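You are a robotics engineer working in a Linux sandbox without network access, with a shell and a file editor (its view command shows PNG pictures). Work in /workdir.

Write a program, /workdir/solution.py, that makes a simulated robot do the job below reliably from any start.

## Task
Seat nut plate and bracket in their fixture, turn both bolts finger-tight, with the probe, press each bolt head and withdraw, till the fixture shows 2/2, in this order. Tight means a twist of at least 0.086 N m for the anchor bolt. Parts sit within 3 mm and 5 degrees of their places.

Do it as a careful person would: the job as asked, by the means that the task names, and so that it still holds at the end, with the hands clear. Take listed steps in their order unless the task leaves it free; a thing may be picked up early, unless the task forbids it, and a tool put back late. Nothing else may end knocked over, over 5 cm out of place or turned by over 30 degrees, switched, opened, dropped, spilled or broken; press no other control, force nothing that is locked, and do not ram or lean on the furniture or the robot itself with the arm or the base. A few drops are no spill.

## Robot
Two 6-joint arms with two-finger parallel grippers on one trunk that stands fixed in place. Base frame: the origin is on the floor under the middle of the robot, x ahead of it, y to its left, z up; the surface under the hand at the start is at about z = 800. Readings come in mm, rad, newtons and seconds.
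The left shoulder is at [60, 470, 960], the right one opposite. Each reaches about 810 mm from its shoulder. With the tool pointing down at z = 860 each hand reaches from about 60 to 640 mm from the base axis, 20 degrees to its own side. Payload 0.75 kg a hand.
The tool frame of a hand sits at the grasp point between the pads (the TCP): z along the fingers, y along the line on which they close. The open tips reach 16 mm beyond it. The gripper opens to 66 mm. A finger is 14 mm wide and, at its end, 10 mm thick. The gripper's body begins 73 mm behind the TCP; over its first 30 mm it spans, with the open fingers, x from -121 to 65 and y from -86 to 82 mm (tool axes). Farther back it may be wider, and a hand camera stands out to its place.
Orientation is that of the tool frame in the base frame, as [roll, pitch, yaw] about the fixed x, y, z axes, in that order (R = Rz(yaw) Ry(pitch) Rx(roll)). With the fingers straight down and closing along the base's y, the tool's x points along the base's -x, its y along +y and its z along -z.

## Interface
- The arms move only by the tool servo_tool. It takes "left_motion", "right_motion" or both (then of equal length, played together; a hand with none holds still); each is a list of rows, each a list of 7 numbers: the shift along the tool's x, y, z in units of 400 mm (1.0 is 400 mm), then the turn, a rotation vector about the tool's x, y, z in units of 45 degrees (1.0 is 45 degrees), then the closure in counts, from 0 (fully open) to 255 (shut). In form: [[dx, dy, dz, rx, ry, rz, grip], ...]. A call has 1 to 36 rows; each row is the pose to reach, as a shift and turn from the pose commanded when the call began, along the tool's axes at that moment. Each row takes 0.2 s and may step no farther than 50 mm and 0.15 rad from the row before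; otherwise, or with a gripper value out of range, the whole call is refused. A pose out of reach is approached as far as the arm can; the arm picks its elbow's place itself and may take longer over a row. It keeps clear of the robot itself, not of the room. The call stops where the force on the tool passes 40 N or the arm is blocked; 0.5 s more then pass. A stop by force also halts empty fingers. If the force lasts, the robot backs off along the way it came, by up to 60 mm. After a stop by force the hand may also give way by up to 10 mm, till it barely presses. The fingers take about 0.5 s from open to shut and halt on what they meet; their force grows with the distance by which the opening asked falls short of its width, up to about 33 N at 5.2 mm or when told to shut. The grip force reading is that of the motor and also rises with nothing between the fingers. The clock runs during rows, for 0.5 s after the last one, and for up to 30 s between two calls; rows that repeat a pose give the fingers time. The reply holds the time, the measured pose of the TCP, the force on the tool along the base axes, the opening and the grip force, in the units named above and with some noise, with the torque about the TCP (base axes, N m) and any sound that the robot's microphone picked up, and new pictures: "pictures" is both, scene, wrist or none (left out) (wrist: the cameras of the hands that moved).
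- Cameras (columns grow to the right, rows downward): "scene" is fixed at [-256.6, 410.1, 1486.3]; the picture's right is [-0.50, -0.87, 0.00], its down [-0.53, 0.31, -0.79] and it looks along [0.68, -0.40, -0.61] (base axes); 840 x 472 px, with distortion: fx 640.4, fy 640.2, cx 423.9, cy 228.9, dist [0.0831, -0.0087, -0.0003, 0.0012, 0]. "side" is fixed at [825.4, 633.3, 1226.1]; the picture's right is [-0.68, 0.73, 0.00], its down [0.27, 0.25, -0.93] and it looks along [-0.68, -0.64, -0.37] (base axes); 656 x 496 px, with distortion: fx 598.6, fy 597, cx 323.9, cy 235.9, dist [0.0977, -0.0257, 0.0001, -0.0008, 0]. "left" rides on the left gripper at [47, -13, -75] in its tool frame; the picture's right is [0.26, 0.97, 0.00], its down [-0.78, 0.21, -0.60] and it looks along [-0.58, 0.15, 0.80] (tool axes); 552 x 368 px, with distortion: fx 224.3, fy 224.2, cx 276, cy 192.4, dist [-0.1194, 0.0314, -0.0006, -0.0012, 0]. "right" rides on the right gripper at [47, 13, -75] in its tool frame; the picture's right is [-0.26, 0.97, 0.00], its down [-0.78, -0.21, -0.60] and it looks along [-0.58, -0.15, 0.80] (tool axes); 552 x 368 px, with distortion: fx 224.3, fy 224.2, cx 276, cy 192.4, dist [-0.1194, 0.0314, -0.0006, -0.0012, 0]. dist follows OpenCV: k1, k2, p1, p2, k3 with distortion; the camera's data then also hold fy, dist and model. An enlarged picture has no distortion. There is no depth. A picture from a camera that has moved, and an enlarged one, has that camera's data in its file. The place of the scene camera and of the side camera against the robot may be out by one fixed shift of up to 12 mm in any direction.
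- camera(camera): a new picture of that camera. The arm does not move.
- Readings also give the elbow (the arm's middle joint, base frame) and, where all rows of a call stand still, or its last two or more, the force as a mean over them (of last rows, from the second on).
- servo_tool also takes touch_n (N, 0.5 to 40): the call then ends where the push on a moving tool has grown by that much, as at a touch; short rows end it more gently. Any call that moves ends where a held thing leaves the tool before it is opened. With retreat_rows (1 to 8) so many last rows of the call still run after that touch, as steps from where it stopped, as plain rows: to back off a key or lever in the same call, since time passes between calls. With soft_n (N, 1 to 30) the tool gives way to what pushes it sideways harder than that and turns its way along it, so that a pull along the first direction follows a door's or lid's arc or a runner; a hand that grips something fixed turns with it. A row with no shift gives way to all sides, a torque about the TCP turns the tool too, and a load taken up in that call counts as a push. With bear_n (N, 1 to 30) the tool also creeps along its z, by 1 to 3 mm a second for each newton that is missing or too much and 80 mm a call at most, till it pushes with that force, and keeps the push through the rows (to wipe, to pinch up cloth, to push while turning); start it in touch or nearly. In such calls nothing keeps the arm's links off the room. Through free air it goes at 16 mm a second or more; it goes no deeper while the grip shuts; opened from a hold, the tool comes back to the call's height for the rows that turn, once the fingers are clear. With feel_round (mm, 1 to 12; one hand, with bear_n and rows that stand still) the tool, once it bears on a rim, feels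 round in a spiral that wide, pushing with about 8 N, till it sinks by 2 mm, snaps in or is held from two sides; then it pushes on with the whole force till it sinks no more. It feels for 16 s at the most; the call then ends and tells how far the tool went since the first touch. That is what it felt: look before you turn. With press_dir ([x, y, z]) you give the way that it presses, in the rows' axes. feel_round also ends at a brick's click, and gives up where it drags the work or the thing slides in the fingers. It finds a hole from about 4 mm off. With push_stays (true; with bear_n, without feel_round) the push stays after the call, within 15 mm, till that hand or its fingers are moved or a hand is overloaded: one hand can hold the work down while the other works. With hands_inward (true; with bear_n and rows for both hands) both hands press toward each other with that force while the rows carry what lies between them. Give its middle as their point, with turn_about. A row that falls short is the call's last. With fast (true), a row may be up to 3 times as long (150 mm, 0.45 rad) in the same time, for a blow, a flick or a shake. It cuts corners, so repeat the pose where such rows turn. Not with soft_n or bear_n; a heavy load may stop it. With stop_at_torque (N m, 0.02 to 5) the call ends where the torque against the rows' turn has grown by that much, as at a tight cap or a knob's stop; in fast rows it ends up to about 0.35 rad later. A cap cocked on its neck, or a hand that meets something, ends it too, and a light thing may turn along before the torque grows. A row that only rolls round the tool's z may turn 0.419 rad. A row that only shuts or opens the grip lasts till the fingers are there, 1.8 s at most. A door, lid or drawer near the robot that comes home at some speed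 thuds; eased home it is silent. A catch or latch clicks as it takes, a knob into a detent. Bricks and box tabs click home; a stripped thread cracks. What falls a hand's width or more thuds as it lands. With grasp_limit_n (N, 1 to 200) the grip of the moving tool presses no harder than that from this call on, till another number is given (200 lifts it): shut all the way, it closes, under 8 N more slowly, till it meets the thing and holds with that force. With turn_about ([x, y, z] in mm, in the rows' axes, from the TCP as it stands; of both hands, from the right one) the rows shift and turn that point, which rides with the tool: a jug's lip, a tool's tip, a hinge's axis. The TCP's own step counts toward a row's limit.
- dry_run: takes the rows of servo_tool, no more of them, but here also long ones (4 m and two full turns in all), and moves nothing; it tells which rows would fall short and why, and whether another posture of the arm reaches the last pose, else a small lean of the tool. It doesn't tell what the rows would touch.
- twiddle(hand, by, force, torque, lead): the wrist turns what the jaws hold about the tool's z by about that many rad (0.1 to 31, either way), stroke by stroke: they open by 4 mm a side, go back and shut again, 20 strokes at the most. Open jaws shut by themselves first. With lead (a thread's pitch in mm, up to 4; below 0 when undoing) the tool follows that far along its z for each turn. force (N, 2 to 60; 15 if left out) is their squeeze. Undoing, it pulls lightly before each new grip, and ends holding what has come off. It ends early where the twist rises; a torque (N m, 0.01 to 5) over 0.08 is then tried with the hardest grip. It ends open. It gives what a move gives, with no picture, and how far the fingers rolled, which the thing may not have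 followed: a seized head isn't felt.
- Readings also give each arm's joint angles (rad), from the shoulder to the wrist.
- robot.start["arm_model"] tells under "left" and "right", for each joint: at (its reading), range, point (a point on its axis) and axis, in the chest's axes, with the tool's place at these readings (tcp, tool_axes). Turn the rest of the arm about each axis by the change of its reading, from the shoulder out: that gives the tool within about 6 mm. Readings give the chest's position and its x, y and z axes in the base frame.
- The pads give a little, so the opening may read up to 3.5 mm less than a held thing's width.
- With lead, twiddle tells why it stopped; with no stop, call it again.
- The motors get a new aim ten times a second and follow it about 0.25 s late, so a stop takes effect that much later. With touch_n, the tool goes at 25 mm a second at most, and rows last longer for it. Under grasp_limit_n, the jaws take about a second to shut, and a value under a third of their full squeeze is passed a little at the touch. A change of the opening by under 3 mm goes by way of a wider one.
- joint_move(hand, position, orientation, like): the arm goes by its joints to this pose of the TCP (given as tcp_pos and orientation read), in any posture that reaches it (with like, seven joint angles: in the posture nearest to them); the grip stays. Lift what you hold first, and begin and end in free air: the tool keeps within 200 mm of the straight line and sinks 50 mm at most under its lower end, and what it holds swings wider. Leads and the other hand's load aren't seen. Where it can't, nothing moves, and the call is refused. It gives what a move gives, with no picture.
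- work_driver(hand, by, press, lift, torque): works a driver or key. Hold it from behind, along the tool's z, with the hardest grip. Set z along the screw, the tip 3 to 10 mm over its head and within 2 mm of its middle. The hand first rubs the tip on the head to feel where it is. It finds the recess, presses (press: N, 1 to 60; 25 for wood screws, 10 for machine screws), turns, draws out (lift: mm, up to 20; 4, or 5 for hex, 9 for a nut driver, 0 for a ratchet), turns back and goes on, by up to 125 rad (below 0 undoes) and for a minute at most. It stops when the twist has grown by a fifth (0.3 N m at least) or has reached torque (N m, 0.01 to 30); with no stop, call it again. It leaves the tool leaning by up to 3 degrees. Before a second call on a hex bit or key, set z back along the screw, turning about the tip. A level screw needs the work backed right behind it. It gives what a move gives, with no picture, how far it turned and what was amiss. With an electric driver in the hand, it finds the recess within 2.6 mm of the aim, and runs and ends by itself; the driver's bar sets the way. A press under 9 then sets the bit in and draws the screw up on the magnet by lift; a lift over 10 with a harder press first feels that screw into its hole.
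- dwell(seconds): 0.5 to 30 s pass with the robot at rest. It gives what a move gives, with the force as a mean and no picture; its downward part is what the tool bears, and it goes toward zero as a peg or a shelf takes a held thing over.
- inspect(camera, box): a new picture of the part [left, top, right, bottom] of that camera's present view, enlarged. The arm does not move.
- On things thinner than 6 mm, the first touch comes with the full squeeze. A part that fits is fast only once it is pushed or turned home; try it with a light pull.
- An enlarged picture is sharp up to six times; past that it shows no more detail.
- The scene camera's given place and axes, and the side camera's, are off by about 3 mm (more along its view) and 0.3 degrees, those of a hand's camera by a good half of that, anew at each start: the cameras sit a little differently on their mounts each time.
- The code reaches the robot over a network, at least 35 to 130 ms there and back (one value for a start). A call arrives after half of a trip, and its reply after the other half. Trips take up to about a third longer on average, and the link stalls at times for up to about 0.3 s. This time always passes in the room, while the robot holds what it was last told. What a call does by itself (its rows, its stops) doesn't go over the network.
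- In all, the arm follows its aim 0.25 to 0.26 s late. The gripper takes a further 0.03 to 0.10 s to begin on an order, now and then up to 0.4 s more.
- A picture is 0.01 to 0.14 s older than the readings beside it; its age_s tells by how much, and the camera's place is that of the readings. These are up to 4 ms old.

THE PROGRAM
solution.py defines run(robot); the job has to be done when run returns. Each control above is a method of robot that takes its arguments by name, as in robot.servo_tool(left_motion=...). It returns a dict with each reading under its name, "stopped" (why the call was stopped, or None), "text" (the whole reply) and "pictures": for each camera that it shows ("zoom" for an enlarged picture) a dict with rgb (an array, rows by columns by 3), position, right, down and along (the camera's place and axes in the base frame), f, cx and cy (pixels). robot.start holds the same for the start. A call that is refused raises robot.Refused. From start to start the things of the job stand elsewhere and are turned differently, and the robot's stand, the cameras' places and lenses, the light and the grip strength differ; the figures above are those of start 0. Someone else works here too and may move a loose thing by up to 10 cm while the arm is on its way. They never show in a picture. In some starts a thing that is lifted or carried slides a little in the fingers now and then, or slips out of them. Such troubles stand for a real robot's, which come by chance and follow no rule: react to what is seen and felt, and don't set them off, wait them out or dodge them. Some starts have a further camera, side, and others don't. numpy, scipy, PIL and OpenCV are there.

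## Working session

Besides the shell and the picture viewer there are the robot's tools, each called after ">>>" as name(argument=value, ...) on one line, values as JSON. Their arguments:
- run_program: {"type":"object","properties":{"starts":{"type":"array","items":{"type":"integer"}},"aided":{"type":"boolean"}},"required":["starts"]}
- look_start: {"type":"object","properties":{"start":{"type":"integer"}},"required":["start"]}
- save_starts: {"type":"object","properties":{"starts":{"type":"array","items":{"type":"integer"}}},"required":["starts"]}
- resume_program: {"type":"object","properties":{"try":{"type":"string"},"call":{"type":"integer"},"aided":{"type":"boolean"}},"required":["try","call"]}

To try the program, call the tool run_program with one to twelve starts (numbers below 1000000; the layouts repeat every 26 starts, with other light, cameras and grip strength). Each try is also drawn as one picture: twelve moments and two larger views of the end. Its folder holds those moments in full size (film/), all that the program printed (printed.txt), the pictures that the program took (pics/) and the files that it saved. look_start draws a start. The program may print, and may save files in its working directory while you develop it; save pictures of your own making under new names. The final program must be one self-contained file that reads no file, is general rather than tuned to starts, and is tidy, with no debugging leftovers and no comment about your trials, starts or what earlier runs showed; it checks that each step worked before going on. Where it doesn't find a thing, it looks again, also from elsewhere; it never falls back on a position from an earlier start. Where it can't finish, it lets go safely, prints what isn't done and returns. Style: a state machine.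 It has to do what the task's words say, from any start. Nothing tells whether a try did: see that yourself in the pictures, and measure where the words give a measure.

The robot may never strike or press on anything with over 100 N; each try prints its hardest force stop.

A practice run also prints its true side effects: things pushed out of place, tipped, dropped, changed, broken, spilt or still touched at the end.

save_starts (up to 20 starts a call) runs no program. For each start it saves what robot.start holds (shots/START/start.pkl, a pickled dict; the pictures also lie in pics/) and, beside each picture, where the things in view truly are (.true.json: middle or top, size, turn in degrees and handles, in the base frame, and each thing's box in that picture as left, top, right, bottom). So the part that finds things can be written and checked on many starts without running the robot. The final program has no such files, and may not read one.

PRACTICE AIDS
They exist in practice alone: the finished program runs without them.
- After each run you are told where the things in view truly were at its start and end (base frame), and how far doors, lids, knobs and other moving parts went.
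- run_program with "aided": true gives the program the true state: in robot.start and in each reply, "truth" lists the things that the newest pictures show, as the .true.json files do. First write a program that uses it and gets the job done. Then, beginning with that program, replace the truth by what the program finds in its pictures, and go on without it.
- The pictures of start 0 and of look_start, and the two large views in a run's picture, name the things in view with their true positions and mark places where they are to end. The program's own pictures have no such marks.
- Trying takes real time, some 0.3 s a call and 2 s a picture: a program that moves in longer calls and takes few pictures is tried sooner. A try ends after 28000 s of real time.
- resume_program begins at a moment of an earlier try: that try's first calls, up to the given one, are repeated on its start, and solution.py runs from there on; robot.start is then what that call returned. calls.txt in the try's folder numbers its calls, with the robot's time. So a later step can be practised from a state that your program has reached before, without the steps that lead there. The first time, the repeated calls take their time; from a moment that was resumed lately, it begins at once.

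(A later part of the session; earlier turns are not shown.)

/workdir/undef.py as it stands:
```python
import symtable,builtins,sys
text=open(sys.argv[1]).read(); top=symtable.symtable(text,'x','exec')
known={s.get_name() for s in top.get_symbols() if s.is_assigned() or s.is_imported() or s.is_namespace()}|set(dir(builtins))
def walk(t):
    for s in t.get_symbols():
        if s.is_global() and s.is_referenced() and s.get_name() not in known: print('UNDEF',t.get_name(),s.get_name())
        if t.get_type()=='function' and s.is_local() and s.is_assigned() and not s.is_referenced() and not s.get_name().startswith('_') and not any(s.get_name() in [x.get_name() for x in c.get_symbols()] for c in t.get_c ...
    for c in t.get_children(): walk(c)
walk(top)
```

```bash
cd /workdir && cat src/l_hands.py; cat src/i_bench.py
```

```text
# ---------------------------------------------------------------- picking up and putting down

class Descent:
    """The way of a held thing straight down to a place on a base, kept up with what is believed of both."""
    RINGS = [(radius * np.cos(angle), radius * np.sin(angle))
             for radius, count in ((1.8, 5), (3.6, 9)) for angle in np.arange(count) * 4 * np.pi / count]

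    def __init__(self, thing, base, place):
        self.thing, self.arm, self.base, self.place = thing, thing.rider, base, place
        self.planned = self.goal @ inverse(thing.local)

    @property
    def goal(self):
        return self.base.pose @ self.place

    @property
    def point(self):
        """The thing's foot, on the tool."""
        return self.thing.local[:3, 3]

    @property
    def height(self):
        return self.thing.middle[2] - carry(self.goal, self.thing.shape.middle)[2]

    def tool(self, up, aside=(0, 0)):
        local = self.thing.local
        return shift(*aside, up) @ unspun(self.thing.shape, self.goal, self.planned @ local) @ inverse(local)

    def sink(self, entry, press, aside=(0, 0)):
        """Goes down step by step while the thing follows, aiming at most `press` below the place."""
        before = np.inf
        while before - 1.5 > self.height > 0.5 - press:
            before = self.height
            stride = 12 if 14 < before < entry - 10 else 4.5
            self.arm.glide(self.tool(max(before - stride, -press), aside), pace=1.5, touching=True)


class Hands(Scout):
    """Picks things up, carries them, works them into their places and lets them go."""

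    def confirm(self, arm, thing, *marks):
        """Makes sure that a thing is where it is believed to be, or close by. The marks tell where the hand is."""
        if marks:
            self.look(arm, *marks)
        lying_bolt = thing.shape is BOLT and tilt_of(thing.pose) > 20 * DEG
        least = 0.38 if lying_bolt else 0.45        # a thread blurs an outline
        if not self.look(arm, thing, least=least)[0]:
            self.belief.loosen(thing, spread((5, 5, 0.5), (1, 1, 6)))
            if not self.look(arm, thing, border=25, least=least)[0]:
                thing.examined = False
                raise Setback(f'the {thing.name} is not where it was')

    def check_hold(self, thing, *marks):
        """Follows a held thing as it slides or swings in the fingers. One that no longer shows is marked as unknown."""
        arm, bench = thing.rider, self.bench
        if arm.gap < 1:
            raise Setback(f'the {thing.name} has left the hand')
        if marks:
            self.look(arm, *marks)
        for border in (14, 30) if thing.examined else ():
            if thing.shape is BOLT:         # its head may snap round from its corners to its flats
                self.belief.loosen(thing, spread((0.7, 0.15, 0.7), (0.3, 0.6, 1)) + spread(0, (0, 0, 12), thing.local))
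            else:
                self.belief.loosen(thing, spread((1.2, 0.2, 1.2), (1, 3, 1)))
            view = self.picture(self.cameras[arm], carry(thing.pose, thing.shape.corners), border, thing)
            bench.note_swing(thing, view)
            if bench.track(thing, view):
                return
        if thing.examined:
            thing.examined = False
            raise Setback(f'the {thing.name} does not show between the fingers')

    def pick(self, leg):
        arm, thing, planned = leg.arm, leg.thing, leg.thing.pose

        def tool(back):
            return unspun(thing.shape, thing.pose, planned) @ leg.grasp.hold @ shift(0, 0, -back)
        arm.set_gap(leg.opening)
        self.travel(arm, tool(60))
        self.belief.loosen(thing, spread((2, 2, 0), (0, 0, 2)))
        self.confirm(arm, thing)
        arm.glide(tool(28))
        self.confirm(arm, thing)
        arm.settle(tool(20), across=1.0, upward=2.5, degrees=1.5)
        arm.glide(tool(1), pace=5)
        arm.settle(tool(0), across=0.8, upward=0.8)
        self.confirm(arm, thing)
        arm.settle(tool(0), across=0.6, upward=0.8, degrees=1.2)
        local = inverse(arm.pose) @ thing.pose
        for force in (5, 15, 200) if thing.shape is BOLT else (200,):       # a sudden grip may shoot a bolt away
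            arm.set_gap(0, force)
            if not max(leg.grasp.width - 4, 1) < arm.gap < leg.grasp.width + 2:
                arm.set_gap(leg.opening)
                self.planner.misses.append(tool(0))
                self.bench.set_down(thing, thing.pose, 3, 5)
                raise Setback(f'the fingers missed the {thing.name}')
        self.bench.take_up(thing, arm, local)
        thing.examined = not leg.grasp.endwise
        self.rise(arm, 18)
        self.check_hold(thing)
        self.rise(arm)

    def hover(self, way, entry, marks):
        """Carries a thing to just over a rim that lies `entry` above its place."""
        self.travel(way.arm, way.tool(entry + 22))
        for height in (entry + 10, entry + 4):
            self.check_hold(way.thing, *marks)
            if length(twist_between(way.planned, way.tool(0))[3:]) > 12 * DEG and way.thing.examined:
                raise Setback(f'the {way.thing.name} has swung in the fingers')
            way.arm.glide(way.tool(height), pace=6 if height > entry + 5 else 2)

    def lower_in(self, way, entry, press, marks=()):
        """Brings a held thing down to its place, through a rim that lies `entry` above it."""
        thing, arm = way.thing, way.arm
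        self.hover(way, entry, marks)
        arm.settle(way.tool(entry + 3), way.point, across=0.5 if entry else 1.5, upward=1.8, degrees=(0.9, 0.9, 0.5))
        way.sink(entry, press)
        if entry and thing.shape is PROBE:
            self.peck(way, entry, press, marks)
        elif entry:
            self.jiggle(way, entry, press)
        self.check_hold(thing, *marks)
        if way.height > (2.5 if entry else 5):
            raise Setback(f'the {thing.name} does not go down')

    @staticmethod
    def jiggle(way, entry, press):
        """Swings a flat thing round in widening circles till it no longer catches."""
        for radius in (3, 4.5, 6, 7.5):
            way.arm.circle(way.point, radius)
            way.sink(entry, press)
            if way.height < 1.5:
                break

    def peck(self, way, entry, press, marks):
        """A long thing that catches would swing in the fingers if it were dragged, so it is lifted and set beside."""
        for count, aside in enumerate([(0, 0)] + way.RINGS):
            if way.height < 2.5:
                break
            say('   PECK', np.round(aside, 1), tw(twist_between(way.goal, way.thing.pose)), TRUTH(way.thing))
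            way.arm.glide(shift(0, 0, 4.5) @ way.arm.pose, pace=2, touching=True)
            if count % 3 == 0:
                self.check_hold(way.thing, *marks)
            way.arm.glide(way.tool(way.height - 1, aside), pace=2, touching=True)
            way.arm.nudge(way.tool(way.height - 0.5, aside), way.point, touching=True)
            way.sink(entry, press, aside)

    def stand_in(self, way, entry, marks):
        """Stands a bolt in a hole. Pressed on the rim it would tip in the fingers, so there it is lifted and set anew.

        A held bolt lies somewhat `beyond` where the camera sees it; the height at which it meets the rim tells how far.
        """
        bolt, arm, beyond = way.thing, way.arm, 1.2
        self.hover(way, entry + 3, marks)
        sight = unit(bolt.middle - self.cameras[arm].pose[:3, 3])
        for count, beside in enumerate([(0, 0)] * 2 + sorted(way.RINGS[:5], key=sight[:2].dot)):
            *aside, raised = np.r_[beside, 0] - beyond * sight
            rim = entry + raised
            arm.settle(way.tool(rim + 6, aside), way.point, across=1.2, upward=2, degrees=(1.2, 1.2, 4))
            self.check_hold(bolt, *marks)
            for _ in range(7):
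                arm.nudge(way.tool(np.clip(way.height - 0.4, rim + 0.3, rim + 1.8), aside), way.point)
                if way.height < rim + 2.4 and length(arm.miss(way.tool(0, aside), way.point)[:2]) < 0.55:
                    break
            say('   OVER', np.round(aside, 1), tw(twist_between(way.goal, bolt.pose)), TRUTH(bolt))
            for up in (entry - 2, 0, -2.5, -3.5):
                arm.nudge(way.tool(max(up + raised, way.height - 4), aside), way.point, touching=True)
                say('   STAND', up, tw(twist_between(way.goal, bolt.pose)), arm.force)
            self.check_hold(bolt)
            say('   STOOD', tw(twist_between(way.goal, bolt.pose)), way.height, tilt_of(bolt.pose) / DEG, TRUTH(bolt))
            if way.height < raised + 2.3:
                return
            if count == 0:
                beyond = np.clip((entry + 0.5 - way.height) / sight[2], -2, 4)
            if tilt_of(bolt.pose) > 9 * DEG:
                arm.glide(shift(0, 0, 25) @ arm.pose, pace=3)
                raise Setback(f'the {bolt.name} has tipped in the fingers')
            arm.glide(shift(0, 0, entry + 12 - way.height) @ arm.pose, pace=3)
        raise Setback(f'the {bolt.name} does not go into its hole')

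    def release(self, thing, drop=0.0):
        arm, pose = thing.rider, shift(0, 0, -drop) @ thing.pose
        arm.set_gap(arm.gap + (10 if thing.shape is not BRACKET else 6.5))
        self.bench.set_down(thing, pose, 2, 3)
        arm.glide(arm.pose @ shift(0, 0, -45), pace=6)
        self.rise(arm)

    def place_for(self, thing, wanted):
        """Where a held thing can be left on the bench: at the wanted place, or else at any free one."""
        for grace in (3, 8):
            goal = None
            if wanted is not None:
                goal = self.planner.end_for(thing, turned_copies(thing.shape, wanted), grace=grace)
            for tilt in STANCES.get(thing.shape, (0,)):
                places, costs = self.planner.out_of_the_way(thing, tilt) if goal is None else ((), ())
                if len(places):
                    spun = [unspun(thing.shape, place, thing.pose) for place in places] if tilt else places
                    goal = self.planner.end_for(thing, np.array(spun), costs, grace)
            if goal is not None:
                return goal
        raise Setback(f'there is no place for the {thing.name}')

    def put_down(self, thing, place=None):
        """Leaves a held thing on the bench. If its seat in the fingers is not known, it is lowered till it is borne."""
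        fixture = self.bench.fixture
        way = Descent(thing, fixture, inverse(fixture.pose) @ self.place_for(thing, place))
        try:
            if thing.examined:
                self.lower_in(way, 0, 0.7 if thing.shape is BOLT else 2.0)
            else:
                self.hover(way, 4 + thing.shape.radius / 4, ())
                way.sink(0, 1 + thing.shape.radius / 10)
        finally:
            thing.examined = False
        self.release(thing)

    def move(self, leg):
        self.pick(leg)
        if leg.interim:
            self.put_down(leg.thing, leg.goal)
            self.locate(leg.thing)

    def free_hands(self):
        for arm in self.arms:
            if arm.held is not None:
                self.put_down(arm.held)
        for thing in self.bench.loose:
            self.locate(thing)

    def fetch(self, thing, base, places, extra=0.0):
        """Gets a thing into a hand, gripped so that it can go to one of some places on a base; gives the way there."""
        for _ in range(10):
            if thing.rider is not None and thing.examined:
                goal = self.planner.end_for(thing, base.pose @ places, extra)
                if goal is not None:
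                    return Descent(thing, base, inverse(base.pose) @ goal)
            self.free_hands()
            leg = self.planner.next_leg(thing, base.pose @ places, extra)
            if leg.arm is None and thing.middle[2] < TABLE + 60 and self.rake(thing):
                continue
            leg = leg if leg.arm else self.planner.clearing(thing, base.pose @ places)
            if leg.arm is None:
                thing.examined = False
                break
            self.move(leg)
        raise Setback(f'the {thing.name} could not be gripped as it has to be')

    def push(self, thing, strokes, press):
        """Presses the shut fingertips on a thing along the best of some strokes; tells whether any had room."""
        before = thing.middle
        arm, first, last = self.planner.pushing(thing, strokes)
        if arm is None:
            return False
        arm.set_gap(0)
        self.travel(arm, shift(0, 0, 25) @ first)
        self.look(arm, thing)
        moved, thing.examined = shift(thing.middle - before), False
        arm.settle(shift(0, 0, 10) @ moved @ first, across=1.5, upward=1.5, degrees=3)
        for tool, up, pace in ((first, -press, 2), (last, -press, 2), (last, 45, 6)):
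            arm.glide(shift(0, 0, up) @ moved @ tool, pace, touching=up < 0)
        return True

    def rake(self, thing):
        """Draws a thing that no grip gets at toward more room."""
        bench, back = self.bench, inverse(self.bench.fixture.pose)
        cloud = carry(thing.pose, thing.shape.cloud)
        obstacles = [pair for pair in bench.obstacles([thing]) if pair[0] is not BENCH_TOP]
        highest = cloud[cloud[:, 2] > cloud[:, 2].max() - 1.5].mean(axis=0)
        top = carry(thing.pose, (-4, 0, SHEET)) if thing.shape is BRACKET else highest

        def room(points):
            return bench.clearance(np.atleast_2d(points), np.zeros(len(np.atleast_2d(points))), obstacles, 35)
        strokes = []
        for heading in np.arange(12) * 30 * DEG:
            pull = carry(turn(Z * heading), (32 + thing.shape.radius / 5) * X)
            on_bench = carry(back, thing.middle + pull)[0] > FRONT + 35 or pull[0] > 0
            on_the_way = min(room(cloud + share * pull + Z) for share in (0.2, 0.4, 0.6))
            if on_bench and on_the_way > min(room(cloud + Z), 0) - 1:
                rooms = [room(point + share * pull) for point in cloud[::len(cloud) // 12] for share in (0.4, 1)]
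                toppling = pull @ thing.pose[:3, 2] * (thing.shape is PLATE)
                strokes.append((toppling - np.mean(rooms), top, top + pull))
        return self.push(thing, strokes, 6)

    def recover(self):
        """After a setback: notes what has left a hand, and takes the hands clear of the work."""
        for arm in self.arms:
            arm.set_gap(0 if arm.held else np.clip(arm.gap + 4, 10, arm.OPEN))
            if arm.held and arm.gap < 1:
                self.bench.let_fall(arm.held)
            if not self.at_rest(arm):
                with contextlib.suppress(Setback, self.robot.Refused):
                    clear = shift(0, 0, 20) @ arm.pose if arm.held else arm.pose @ shift(0, 0, -25)
                    arm.glide(clear, pace=5, touching=True)
                with contextlib.suppress(self.robot.Refused):
                    arm.start_afresh()
                self.rise(arm)


# ---------------------------------------------------------------- the bench: its things, and the room between them

FRONT, BACK, RIGHT_END, LEFT_END = -117.5, 152.0, -450.0, 490.0     # the free strip of the bench, about the fixture
RAG = -322.0                                                        # nothing is put down farther to the right
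BENCH_TOP = Shape([box((FRONT, 600), (-570, 1200), (-40, 0))], 200)
LEDGE = box((BACK + 2, 600), (-290, 290), (0, 10))
FURNITURE = Shape([LEDGE, box((177, 600), (-290, 290), (0, 63)),
                   box((172, 600), (-570, -290), (0, 64)), box((172, 600), (290, 1200), (0, 64)),
                   box((220, 280), (-280, -205), (0, 130)), box((220, 280), (205, 280), (0, 130)),
                   box((200, 600), (560, 1200), (0, 420))], 200)
ROBOT_BEAM = Shape([box((-200, 195), (-640, 640), (600, 845))], 200)
UNSEEN = {shape: Shape([box((215, 1000), (-1000, 1000), (600, TABLE + shape.high[2] + 10))], 400)
          for shape in (PLATE, BRACKET, BOLT, PROBE)}               # the room that a thing of unknown place may take up


def lattice(x, y, z, step):
    """Points on the faces of a box."""
    points = np.array(list(itertools.product(*(np.linspace(a, b, int(abs(b - a) / step) + 2) for a, b in (x, y, z)))))
    return points[((points == points.min(axis=0)) | (points == points.max(axis=0))).any(axis=1)]


def hand_cloud():
    """Rows of point, wanted clearance, and the side to which the point moves as the fingers open."""
    rows = []
    sections = [(z, 7.5, 9.7) for z in (16.2, 12, 8, 3, -3, -8)] + [(-13, 8.5, 23.5)]
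    sections += [(z, 18.5, 23.5) for z in (-20, -28, -35)] + [(z, 27, 25.5) for z in (-42, -56, -70)]
    for z, half, thick in sections:
        outline = np.unique(lattice((-half, half), (0 if z > -10 else 3, thick), (z, z), 4 if z > -15 else 8), axis=0)
        wanted = np.interp(z, (-60, -30, 0), (4, 1.6, 1.6))
        rows += [(x, side * y, z, wanted, side) for x, y, _ in outline for side in (1, -1)]
    for x, y, z in (((-40, 30), (-86, 86), (-110, -73)), ((25, 66), (-32, 32), (-110, -72)),
                    ((-122, -35), (-40, 40), (-165, -88)), ((-45, 35), (-45, 45), (-200, -110))):
        rows += [(*point, 7, 0) for point in lattice(x, y, z, 19)]
    return np.array(rows)


HAND = hand_cloud()


class Bench:
    """Knows where the things are, keeps that up from pictures, and tells how much room a motion has."""

    def __init__(self, belief):
        self.belief = belief
        self.fixture, self.holder, self.block = Body('fixture', FIXTURE), Body('holder', HOLDER), Body('block', BLOCK)
        self.plate, self.bracket, self.probe = Body('nut plate', PLATE), Body('bracket', BRACKET), Body('probe', PROBE)
        self.bolts = [Body('first bolt', BOLT), Body('second bolt', BOLT)]
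        self.loose = [self.probe, self.bracket, self.plate, *self.bolts]
        self.things = [self.fixture, self.holder, self.block, *self.loose]

    def set_down(self, thing, pose, mm, degrees):
        if thing.rider is not None:
            thing.rider.held = None
        thing.local, thing.rider, thing.examined = pose, None, False
        self.belief.reset(thing, spread(mm, degrees), () if thing is self.fixture else self.fixture.links(pose[:3, 3]))

    def settle_at(self, thing, pose):
        """Takes a well seen pose; if it is near one of rest on the bench, that is what it is."""
        shape = thing.shape
        tilt = min(STANCES.get(shape, (0,)), key=lambda tilt: abs(tilt - tilt_of(pose)))
        middle = carry(pose, shape.middle)
        below = carry(inverse(self.fixture.pose), [(*middle[:2], TABLE + 5)])
        level = TABLE + LEDGE.high[2] * (shape is BOLT and LEDGE.distance(below)[0] < 0)
        rest = unspun(shape, resting(shape, *middle[:2], heading_of(pose), tilt, level), pose)
        misses = carry(rest, shape.corners) - carry(pose, shape.corners)
        miss = np.linalg.norm(misses * (1, 1, 0.65), axis=1).max()
        if miss < 3 + shape.radius / 40 and abs(tilt - tilt_of(pose)) < 10 * DEG:
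            self.set_down(thing, rest, (1.5, 1.5, 0.4), (0.3, 0.3, 2) if tilt % np.pi == 0 else 2)
        else:
            self.set_down(thing, pose, 1.0, 60 / shape.radius)
        thing.examined = True

    def level(self, thing, height):
        """Takes a thing to stand upright on the fixture at this height."""
        heading = np.arctan2(thing.pose[1, 0], thing.pose[0, 0])
        upright = resting(thing.shape, *thing.middle[:2], heading, 0, TABLE + height)
        self.set_down(thing, upright, (0.8, 0.8, 0.5), (0.2, 0.2, 40 / thing.shape.radius))
        thing.examined = True

    def fix(self, thing, height):
        self.level(thing, height)
        self.loose.remove(thing)

    def holds(self, point):
        x, y, z = carry(inverse(self.fixture.pose), point)
        return FRONT - 3 < x < BACK + 22 and RIGHT_END < y < LEFT_END and -10 < z < 160

    def admits(self, thing, pose, depth):
        """Whether a thing at this pose would sink into nothing by more than that depth; a shank may be in a hole."""
        for shape, place in self.obstacles([thing]):
            if shape is thing.shape and length(carry(pose, shape.middle) - carry(place, shape.middle)) < 13:
                return False        # that is its twin
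            in_hole = thing.shape is BOLT and shape in (PLATE, BRACKET, BLOCK)
            cloud = carry(pose, thing.shape.cloud[thing.shape.cloud[:, 2] >= (SHANK if in_hole else -1)])
            solid = shape not in (HOLDER, *UNSEEN.values())
            if solid and self.clearance(cloud, np.full(len(cloud), -depth), [(shape, place)]) < 0:
                return False
        return True

    @staticmethod
    @contextlib.contextmanager
    def without(thing):
        """For planning: as if a thing were not there."""
        before, thing.local, thing.examined = (thing.local, thing.examined), None, True
        try:
            yield
        finally:
            thing.local, thing.examined = before

    def let_fall(self, thing):
        """Takes a thing that has left a hand to lie straight below, on whatever is there."""
        self.set_down(thing, thing.pose, 5, 5)
        while thing.middle[2] > TABLE and self.admits(thing, shift(0, 0, -3) @ thing.pose, 1):
            thing.local = shift(0, 0, -3) @ thing.pose

    def lose(self, thing):
        self.set_down(thing, thing.pose, 1, 1)
        thing.last_seen, thing.local = thing.middle, None

    def take_up(self, thing, arm, local):
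        thing.local, thing.rider, arm.held = local, arm, thing
        doubt = spread((1.0, 0.8, 1.0), (1, 1, 5)) if thing.shape is BOLT else spread((1.5, 0.8, 1.5), (3, 4, 3))
        self.belief.reset(thing, doubt)

    def note_swing(self, thing, view):
        """Takes it in if a picture shows that a held thing has swung about the line between the pads, or slid down."""
        shape, believed, pads = thing.shape, thing.pose, thing.rider.pose @ shift(0, 0, 13)
        widest = (56 if shape is BOLT else 21) * DEG
        slips = {BOLT: [turn(Z * spin * DEG) for spin in range(0, 60, 15)],
                 PROBE: [shift(0, 0, -slide) for slide in range(0, 36, 5)]}.get(shape, [np.eye(4)])
        poses = [pads @ turn(Y * swing) @ inverse(pads) @ believed @ slip
                 for swing in np.linspace(-widest, widest, 15) for slip in slips]
        fits = [view.refine(shape, fit.pose, fit.pose, spread((1.5, 0.7, 1.5), (2, 4, 4), pads), 1.5)
                for fit in view.search(shape, poses, 5)[:4]]
        best = max(fits, key=lambda fit: fit.evidence, default=Fit(believed))
        unswung = view.locate(shape, believed, spread(1.0, (1, 1, 10 if shape is BOLT else 1), believed))
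        say('   SWING', thing.name, '%.2f -> %.2f x%.2f' % (unswung.support, best.support, best.evidence / max(unswung.evidence, 1e-3)), tw(twist_between(believed, best.pose)))
        if best.support > 0.54 and best.evidence > (1.6 if shape is BOLT else 1.25) * unswung.evidence:
            say('   SWUNG')
            self.take_up(thing, thing.rider, inverse(thing.rider.pose) @ best.pose)

    def blockers(self, view, seen=None):
        """What may stand between a camera and a thing."""
        found = [(thing.shape, thing.pose, 0.6) for thing in self.things if thing.found and thing is not seen]
        arm = view.source.rider
        return found + ([] if arm is None else [(finger_shape(arm.gap, whole=True), arm.pose, 0.8)])

    def track(self, thing, view, least=0.45):
        """Fits a thing near where it is expected; a good fit goes into the belief."""
        if view is None:
            return False
        view.camera, view.blockers = view.source.pose, self.blockers(view, thing)
        expected = thing.pose
        origin = expected[:3, 3]
        links = thing.links(origin) + [(part, -link) for part, link in view.source.links(origin)]
        doubt = self.belief.doubt(links) + view.vagueness(thing.shape, expected)
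        if thing.shape is BOLT:     # the top of its head shows well, its flange and so its tilt don't
            about_top = lever(-BOLT_TOP * expected[:3, 2])
            doubt += about_top @ spread(0, (5, 5, 0), expected) @ about_top.T
        fit = view.locate(thing.shape, expected, doubt)
        if fit.support < least or fit.seen < 0.1:
            return False
        self.belief.learn(links, doubt, twist_between(expected, fit.pose), fit.information)
        view.camera = view.source.pose
        return True

    def obstacles(self, without=()):
        fixed = [(ROBOT_BEAM, np.eye(4))]
        fixed += [(shape, self.fixture.pose) for shape in (BENCH_TOP, FURNITURE) if self.fixture.found]
        fixed += [(UNSEEN[thing.shape], np.eye(4)) for thing in self.loose
                  if thing.rider is None and not thing.examined]
        return fixed + [(thing.shape, thing.pose) for thing in self.things
                        if thing.found and thing.rider is None and thing not in without]

    @staticmethod
    def clearance(points, wanted, obstacles, enough=12.0):
        """By how much the points clear the obstacles beyond what each of them wants, counted up to `enough`."""
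        least = enough
        for shape, pose in obstacles:
            local = carry(inverse(pose), points)
            near = np.maximum(shape.low - local, local - shape.high).max(axis=1) < wanted + least
            for solid in shape.solids if near.any() else ():
                close = np.flatnonzero(near)
                from_box = np.maximum(solid.low - local[close], local[close] - solid.high).max(axis=1)
                close = close[from_box < wanted[close] + least]
                if len(close):
                    least = min(least, (solid.distance(local[close]) - wanted[close]).min())
        return least

    @staticmethod
    def arm_cloud(arm, q, gap, held=None):
        """Points of an arm, its hand and what that holds, with the clearance that each wants."""
        frames = arm.linkage.frames(q)
        elbow, wrist = frames[2][:3, 3], frames[4][:3, 3]
        links = np.vstack([np.linspace((arm.linkage.shoulder + elbow) / 2, elbow, 6), np.linspace(elbow, wrist, 12)])
        points = [carry(frames[-1], HAND[:, :3] + np.outer(HAND[:, 4], Y * gap / 2)), links]
        wanted = [HAND[:, 3], np.full(len(links), 45.0)]
        if held is not None:
            points.append(carry(frames[-1] @ held.local, held.shape.cloud))
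            wanted.append(np.full(len(held.shape.cloud), 1.0))
        return np.vstack(points), np.concatenate(wanted)
```

```bash
cd /workdir && python final.py && python undef.py solution.py | grep UNDEF; python -c "
import time; t=time.time()
import solution; print('import', time.time()-t)"; grep -n "#" solution.py | grep -v "^.*# ----" | head -80; cp solution.py solution_047.py; nproc
```

```text
2443 lines; over 120: 0 over 130: 0 max 120
import 2.154872179031372
213:DECK, REST = 12.0, 26.0                         # heights of the fixture's plate and of the bracket's rests
214:NEST_X, HOLE_Y = -17.8, 30.0                    # the two bolt holes, on the fixture
216:BRACKET_X, SHEET = -10.8, 2.2                   # the seated bracket's origin, and its thickness
218:BOLT_STARTED, BOLT_HOME = 24.0, 14.0            # height of a bolt's tip as it stands in its nut, and when it is tight
219:PROBE_CAP, SOCKET = 168.0, 5.5                  # the middle of the probe's cap, and how far its end goes over a head
277:# the tilts at which the round things can rest
710:    DEFT = np.array([0.25, 0.02, 1, 1, 1, 0])      # how readily each joint is used for fine moves
976:FRONT, BACK, RIGHT_END, LEFT_END = -117.5, 152.0, -450.0, 490.0     # the free strip of the bench, about the fixture
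977:RAG = -322.0                                                        # nothing is put down farther to the right
986:          for shape in (PLATE, BRACKET, BOLT, PROBE)}               # the room that a thing of unknown place may take up
1065:                return False        # that is its twin
1128:        if thing.shape is BOLT:     # the top of its head shows well, its flange and so its tilt don't
1178:TIPS, HEAD_GRIP, TURNING_GAP = 16.2, 20.5, 23.0      # the fingers' ends on the tool; their height and gap at a bolt
1181:# where the pads go, how far behind the fingers' ends, the width there, a cost, the room for each finger on letting go
1189:END_TO_END = [((0, 0, 13.5), 5, 28.5, 9, 3)]        # serves only to draw a lying bolt away from what it lies beside
1261:        self.bench, self.arms, self.misses = bench, arms, []        # the tool's poses at which the fingers got no hold
1524:        margin = (24.0 if arm.held in (None, self.bench.probe) else 11.0) + arm.caution       # parts are carried low
1619:    SIGHT = unit(np.array([-0.15, 0.0, 1.0]))       # the middle of what a hand's camera sees past the fingers
1914:        least = 0.38 if lying_bolt else 0.45        # a thread blurs an outline
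1929:            if thing.shape is BOLT:         # its head may snap round from its corners to its flats
1958:        for force in (5, 15, 200) if thing.shape is BOLT else (200,):       # a sudden grip may shoot a bolt away
2178:    VISITS = 14         # to one state, before the job is given up
2179:    ROUNDS = 4          # of pressing both heads
2180:    TIGHT = 0.16        # N m
2255:        if on_pins and self.visits[self.seat_bracket] % 4:          # it is pushed flat, but every fourth time set anew
2
```

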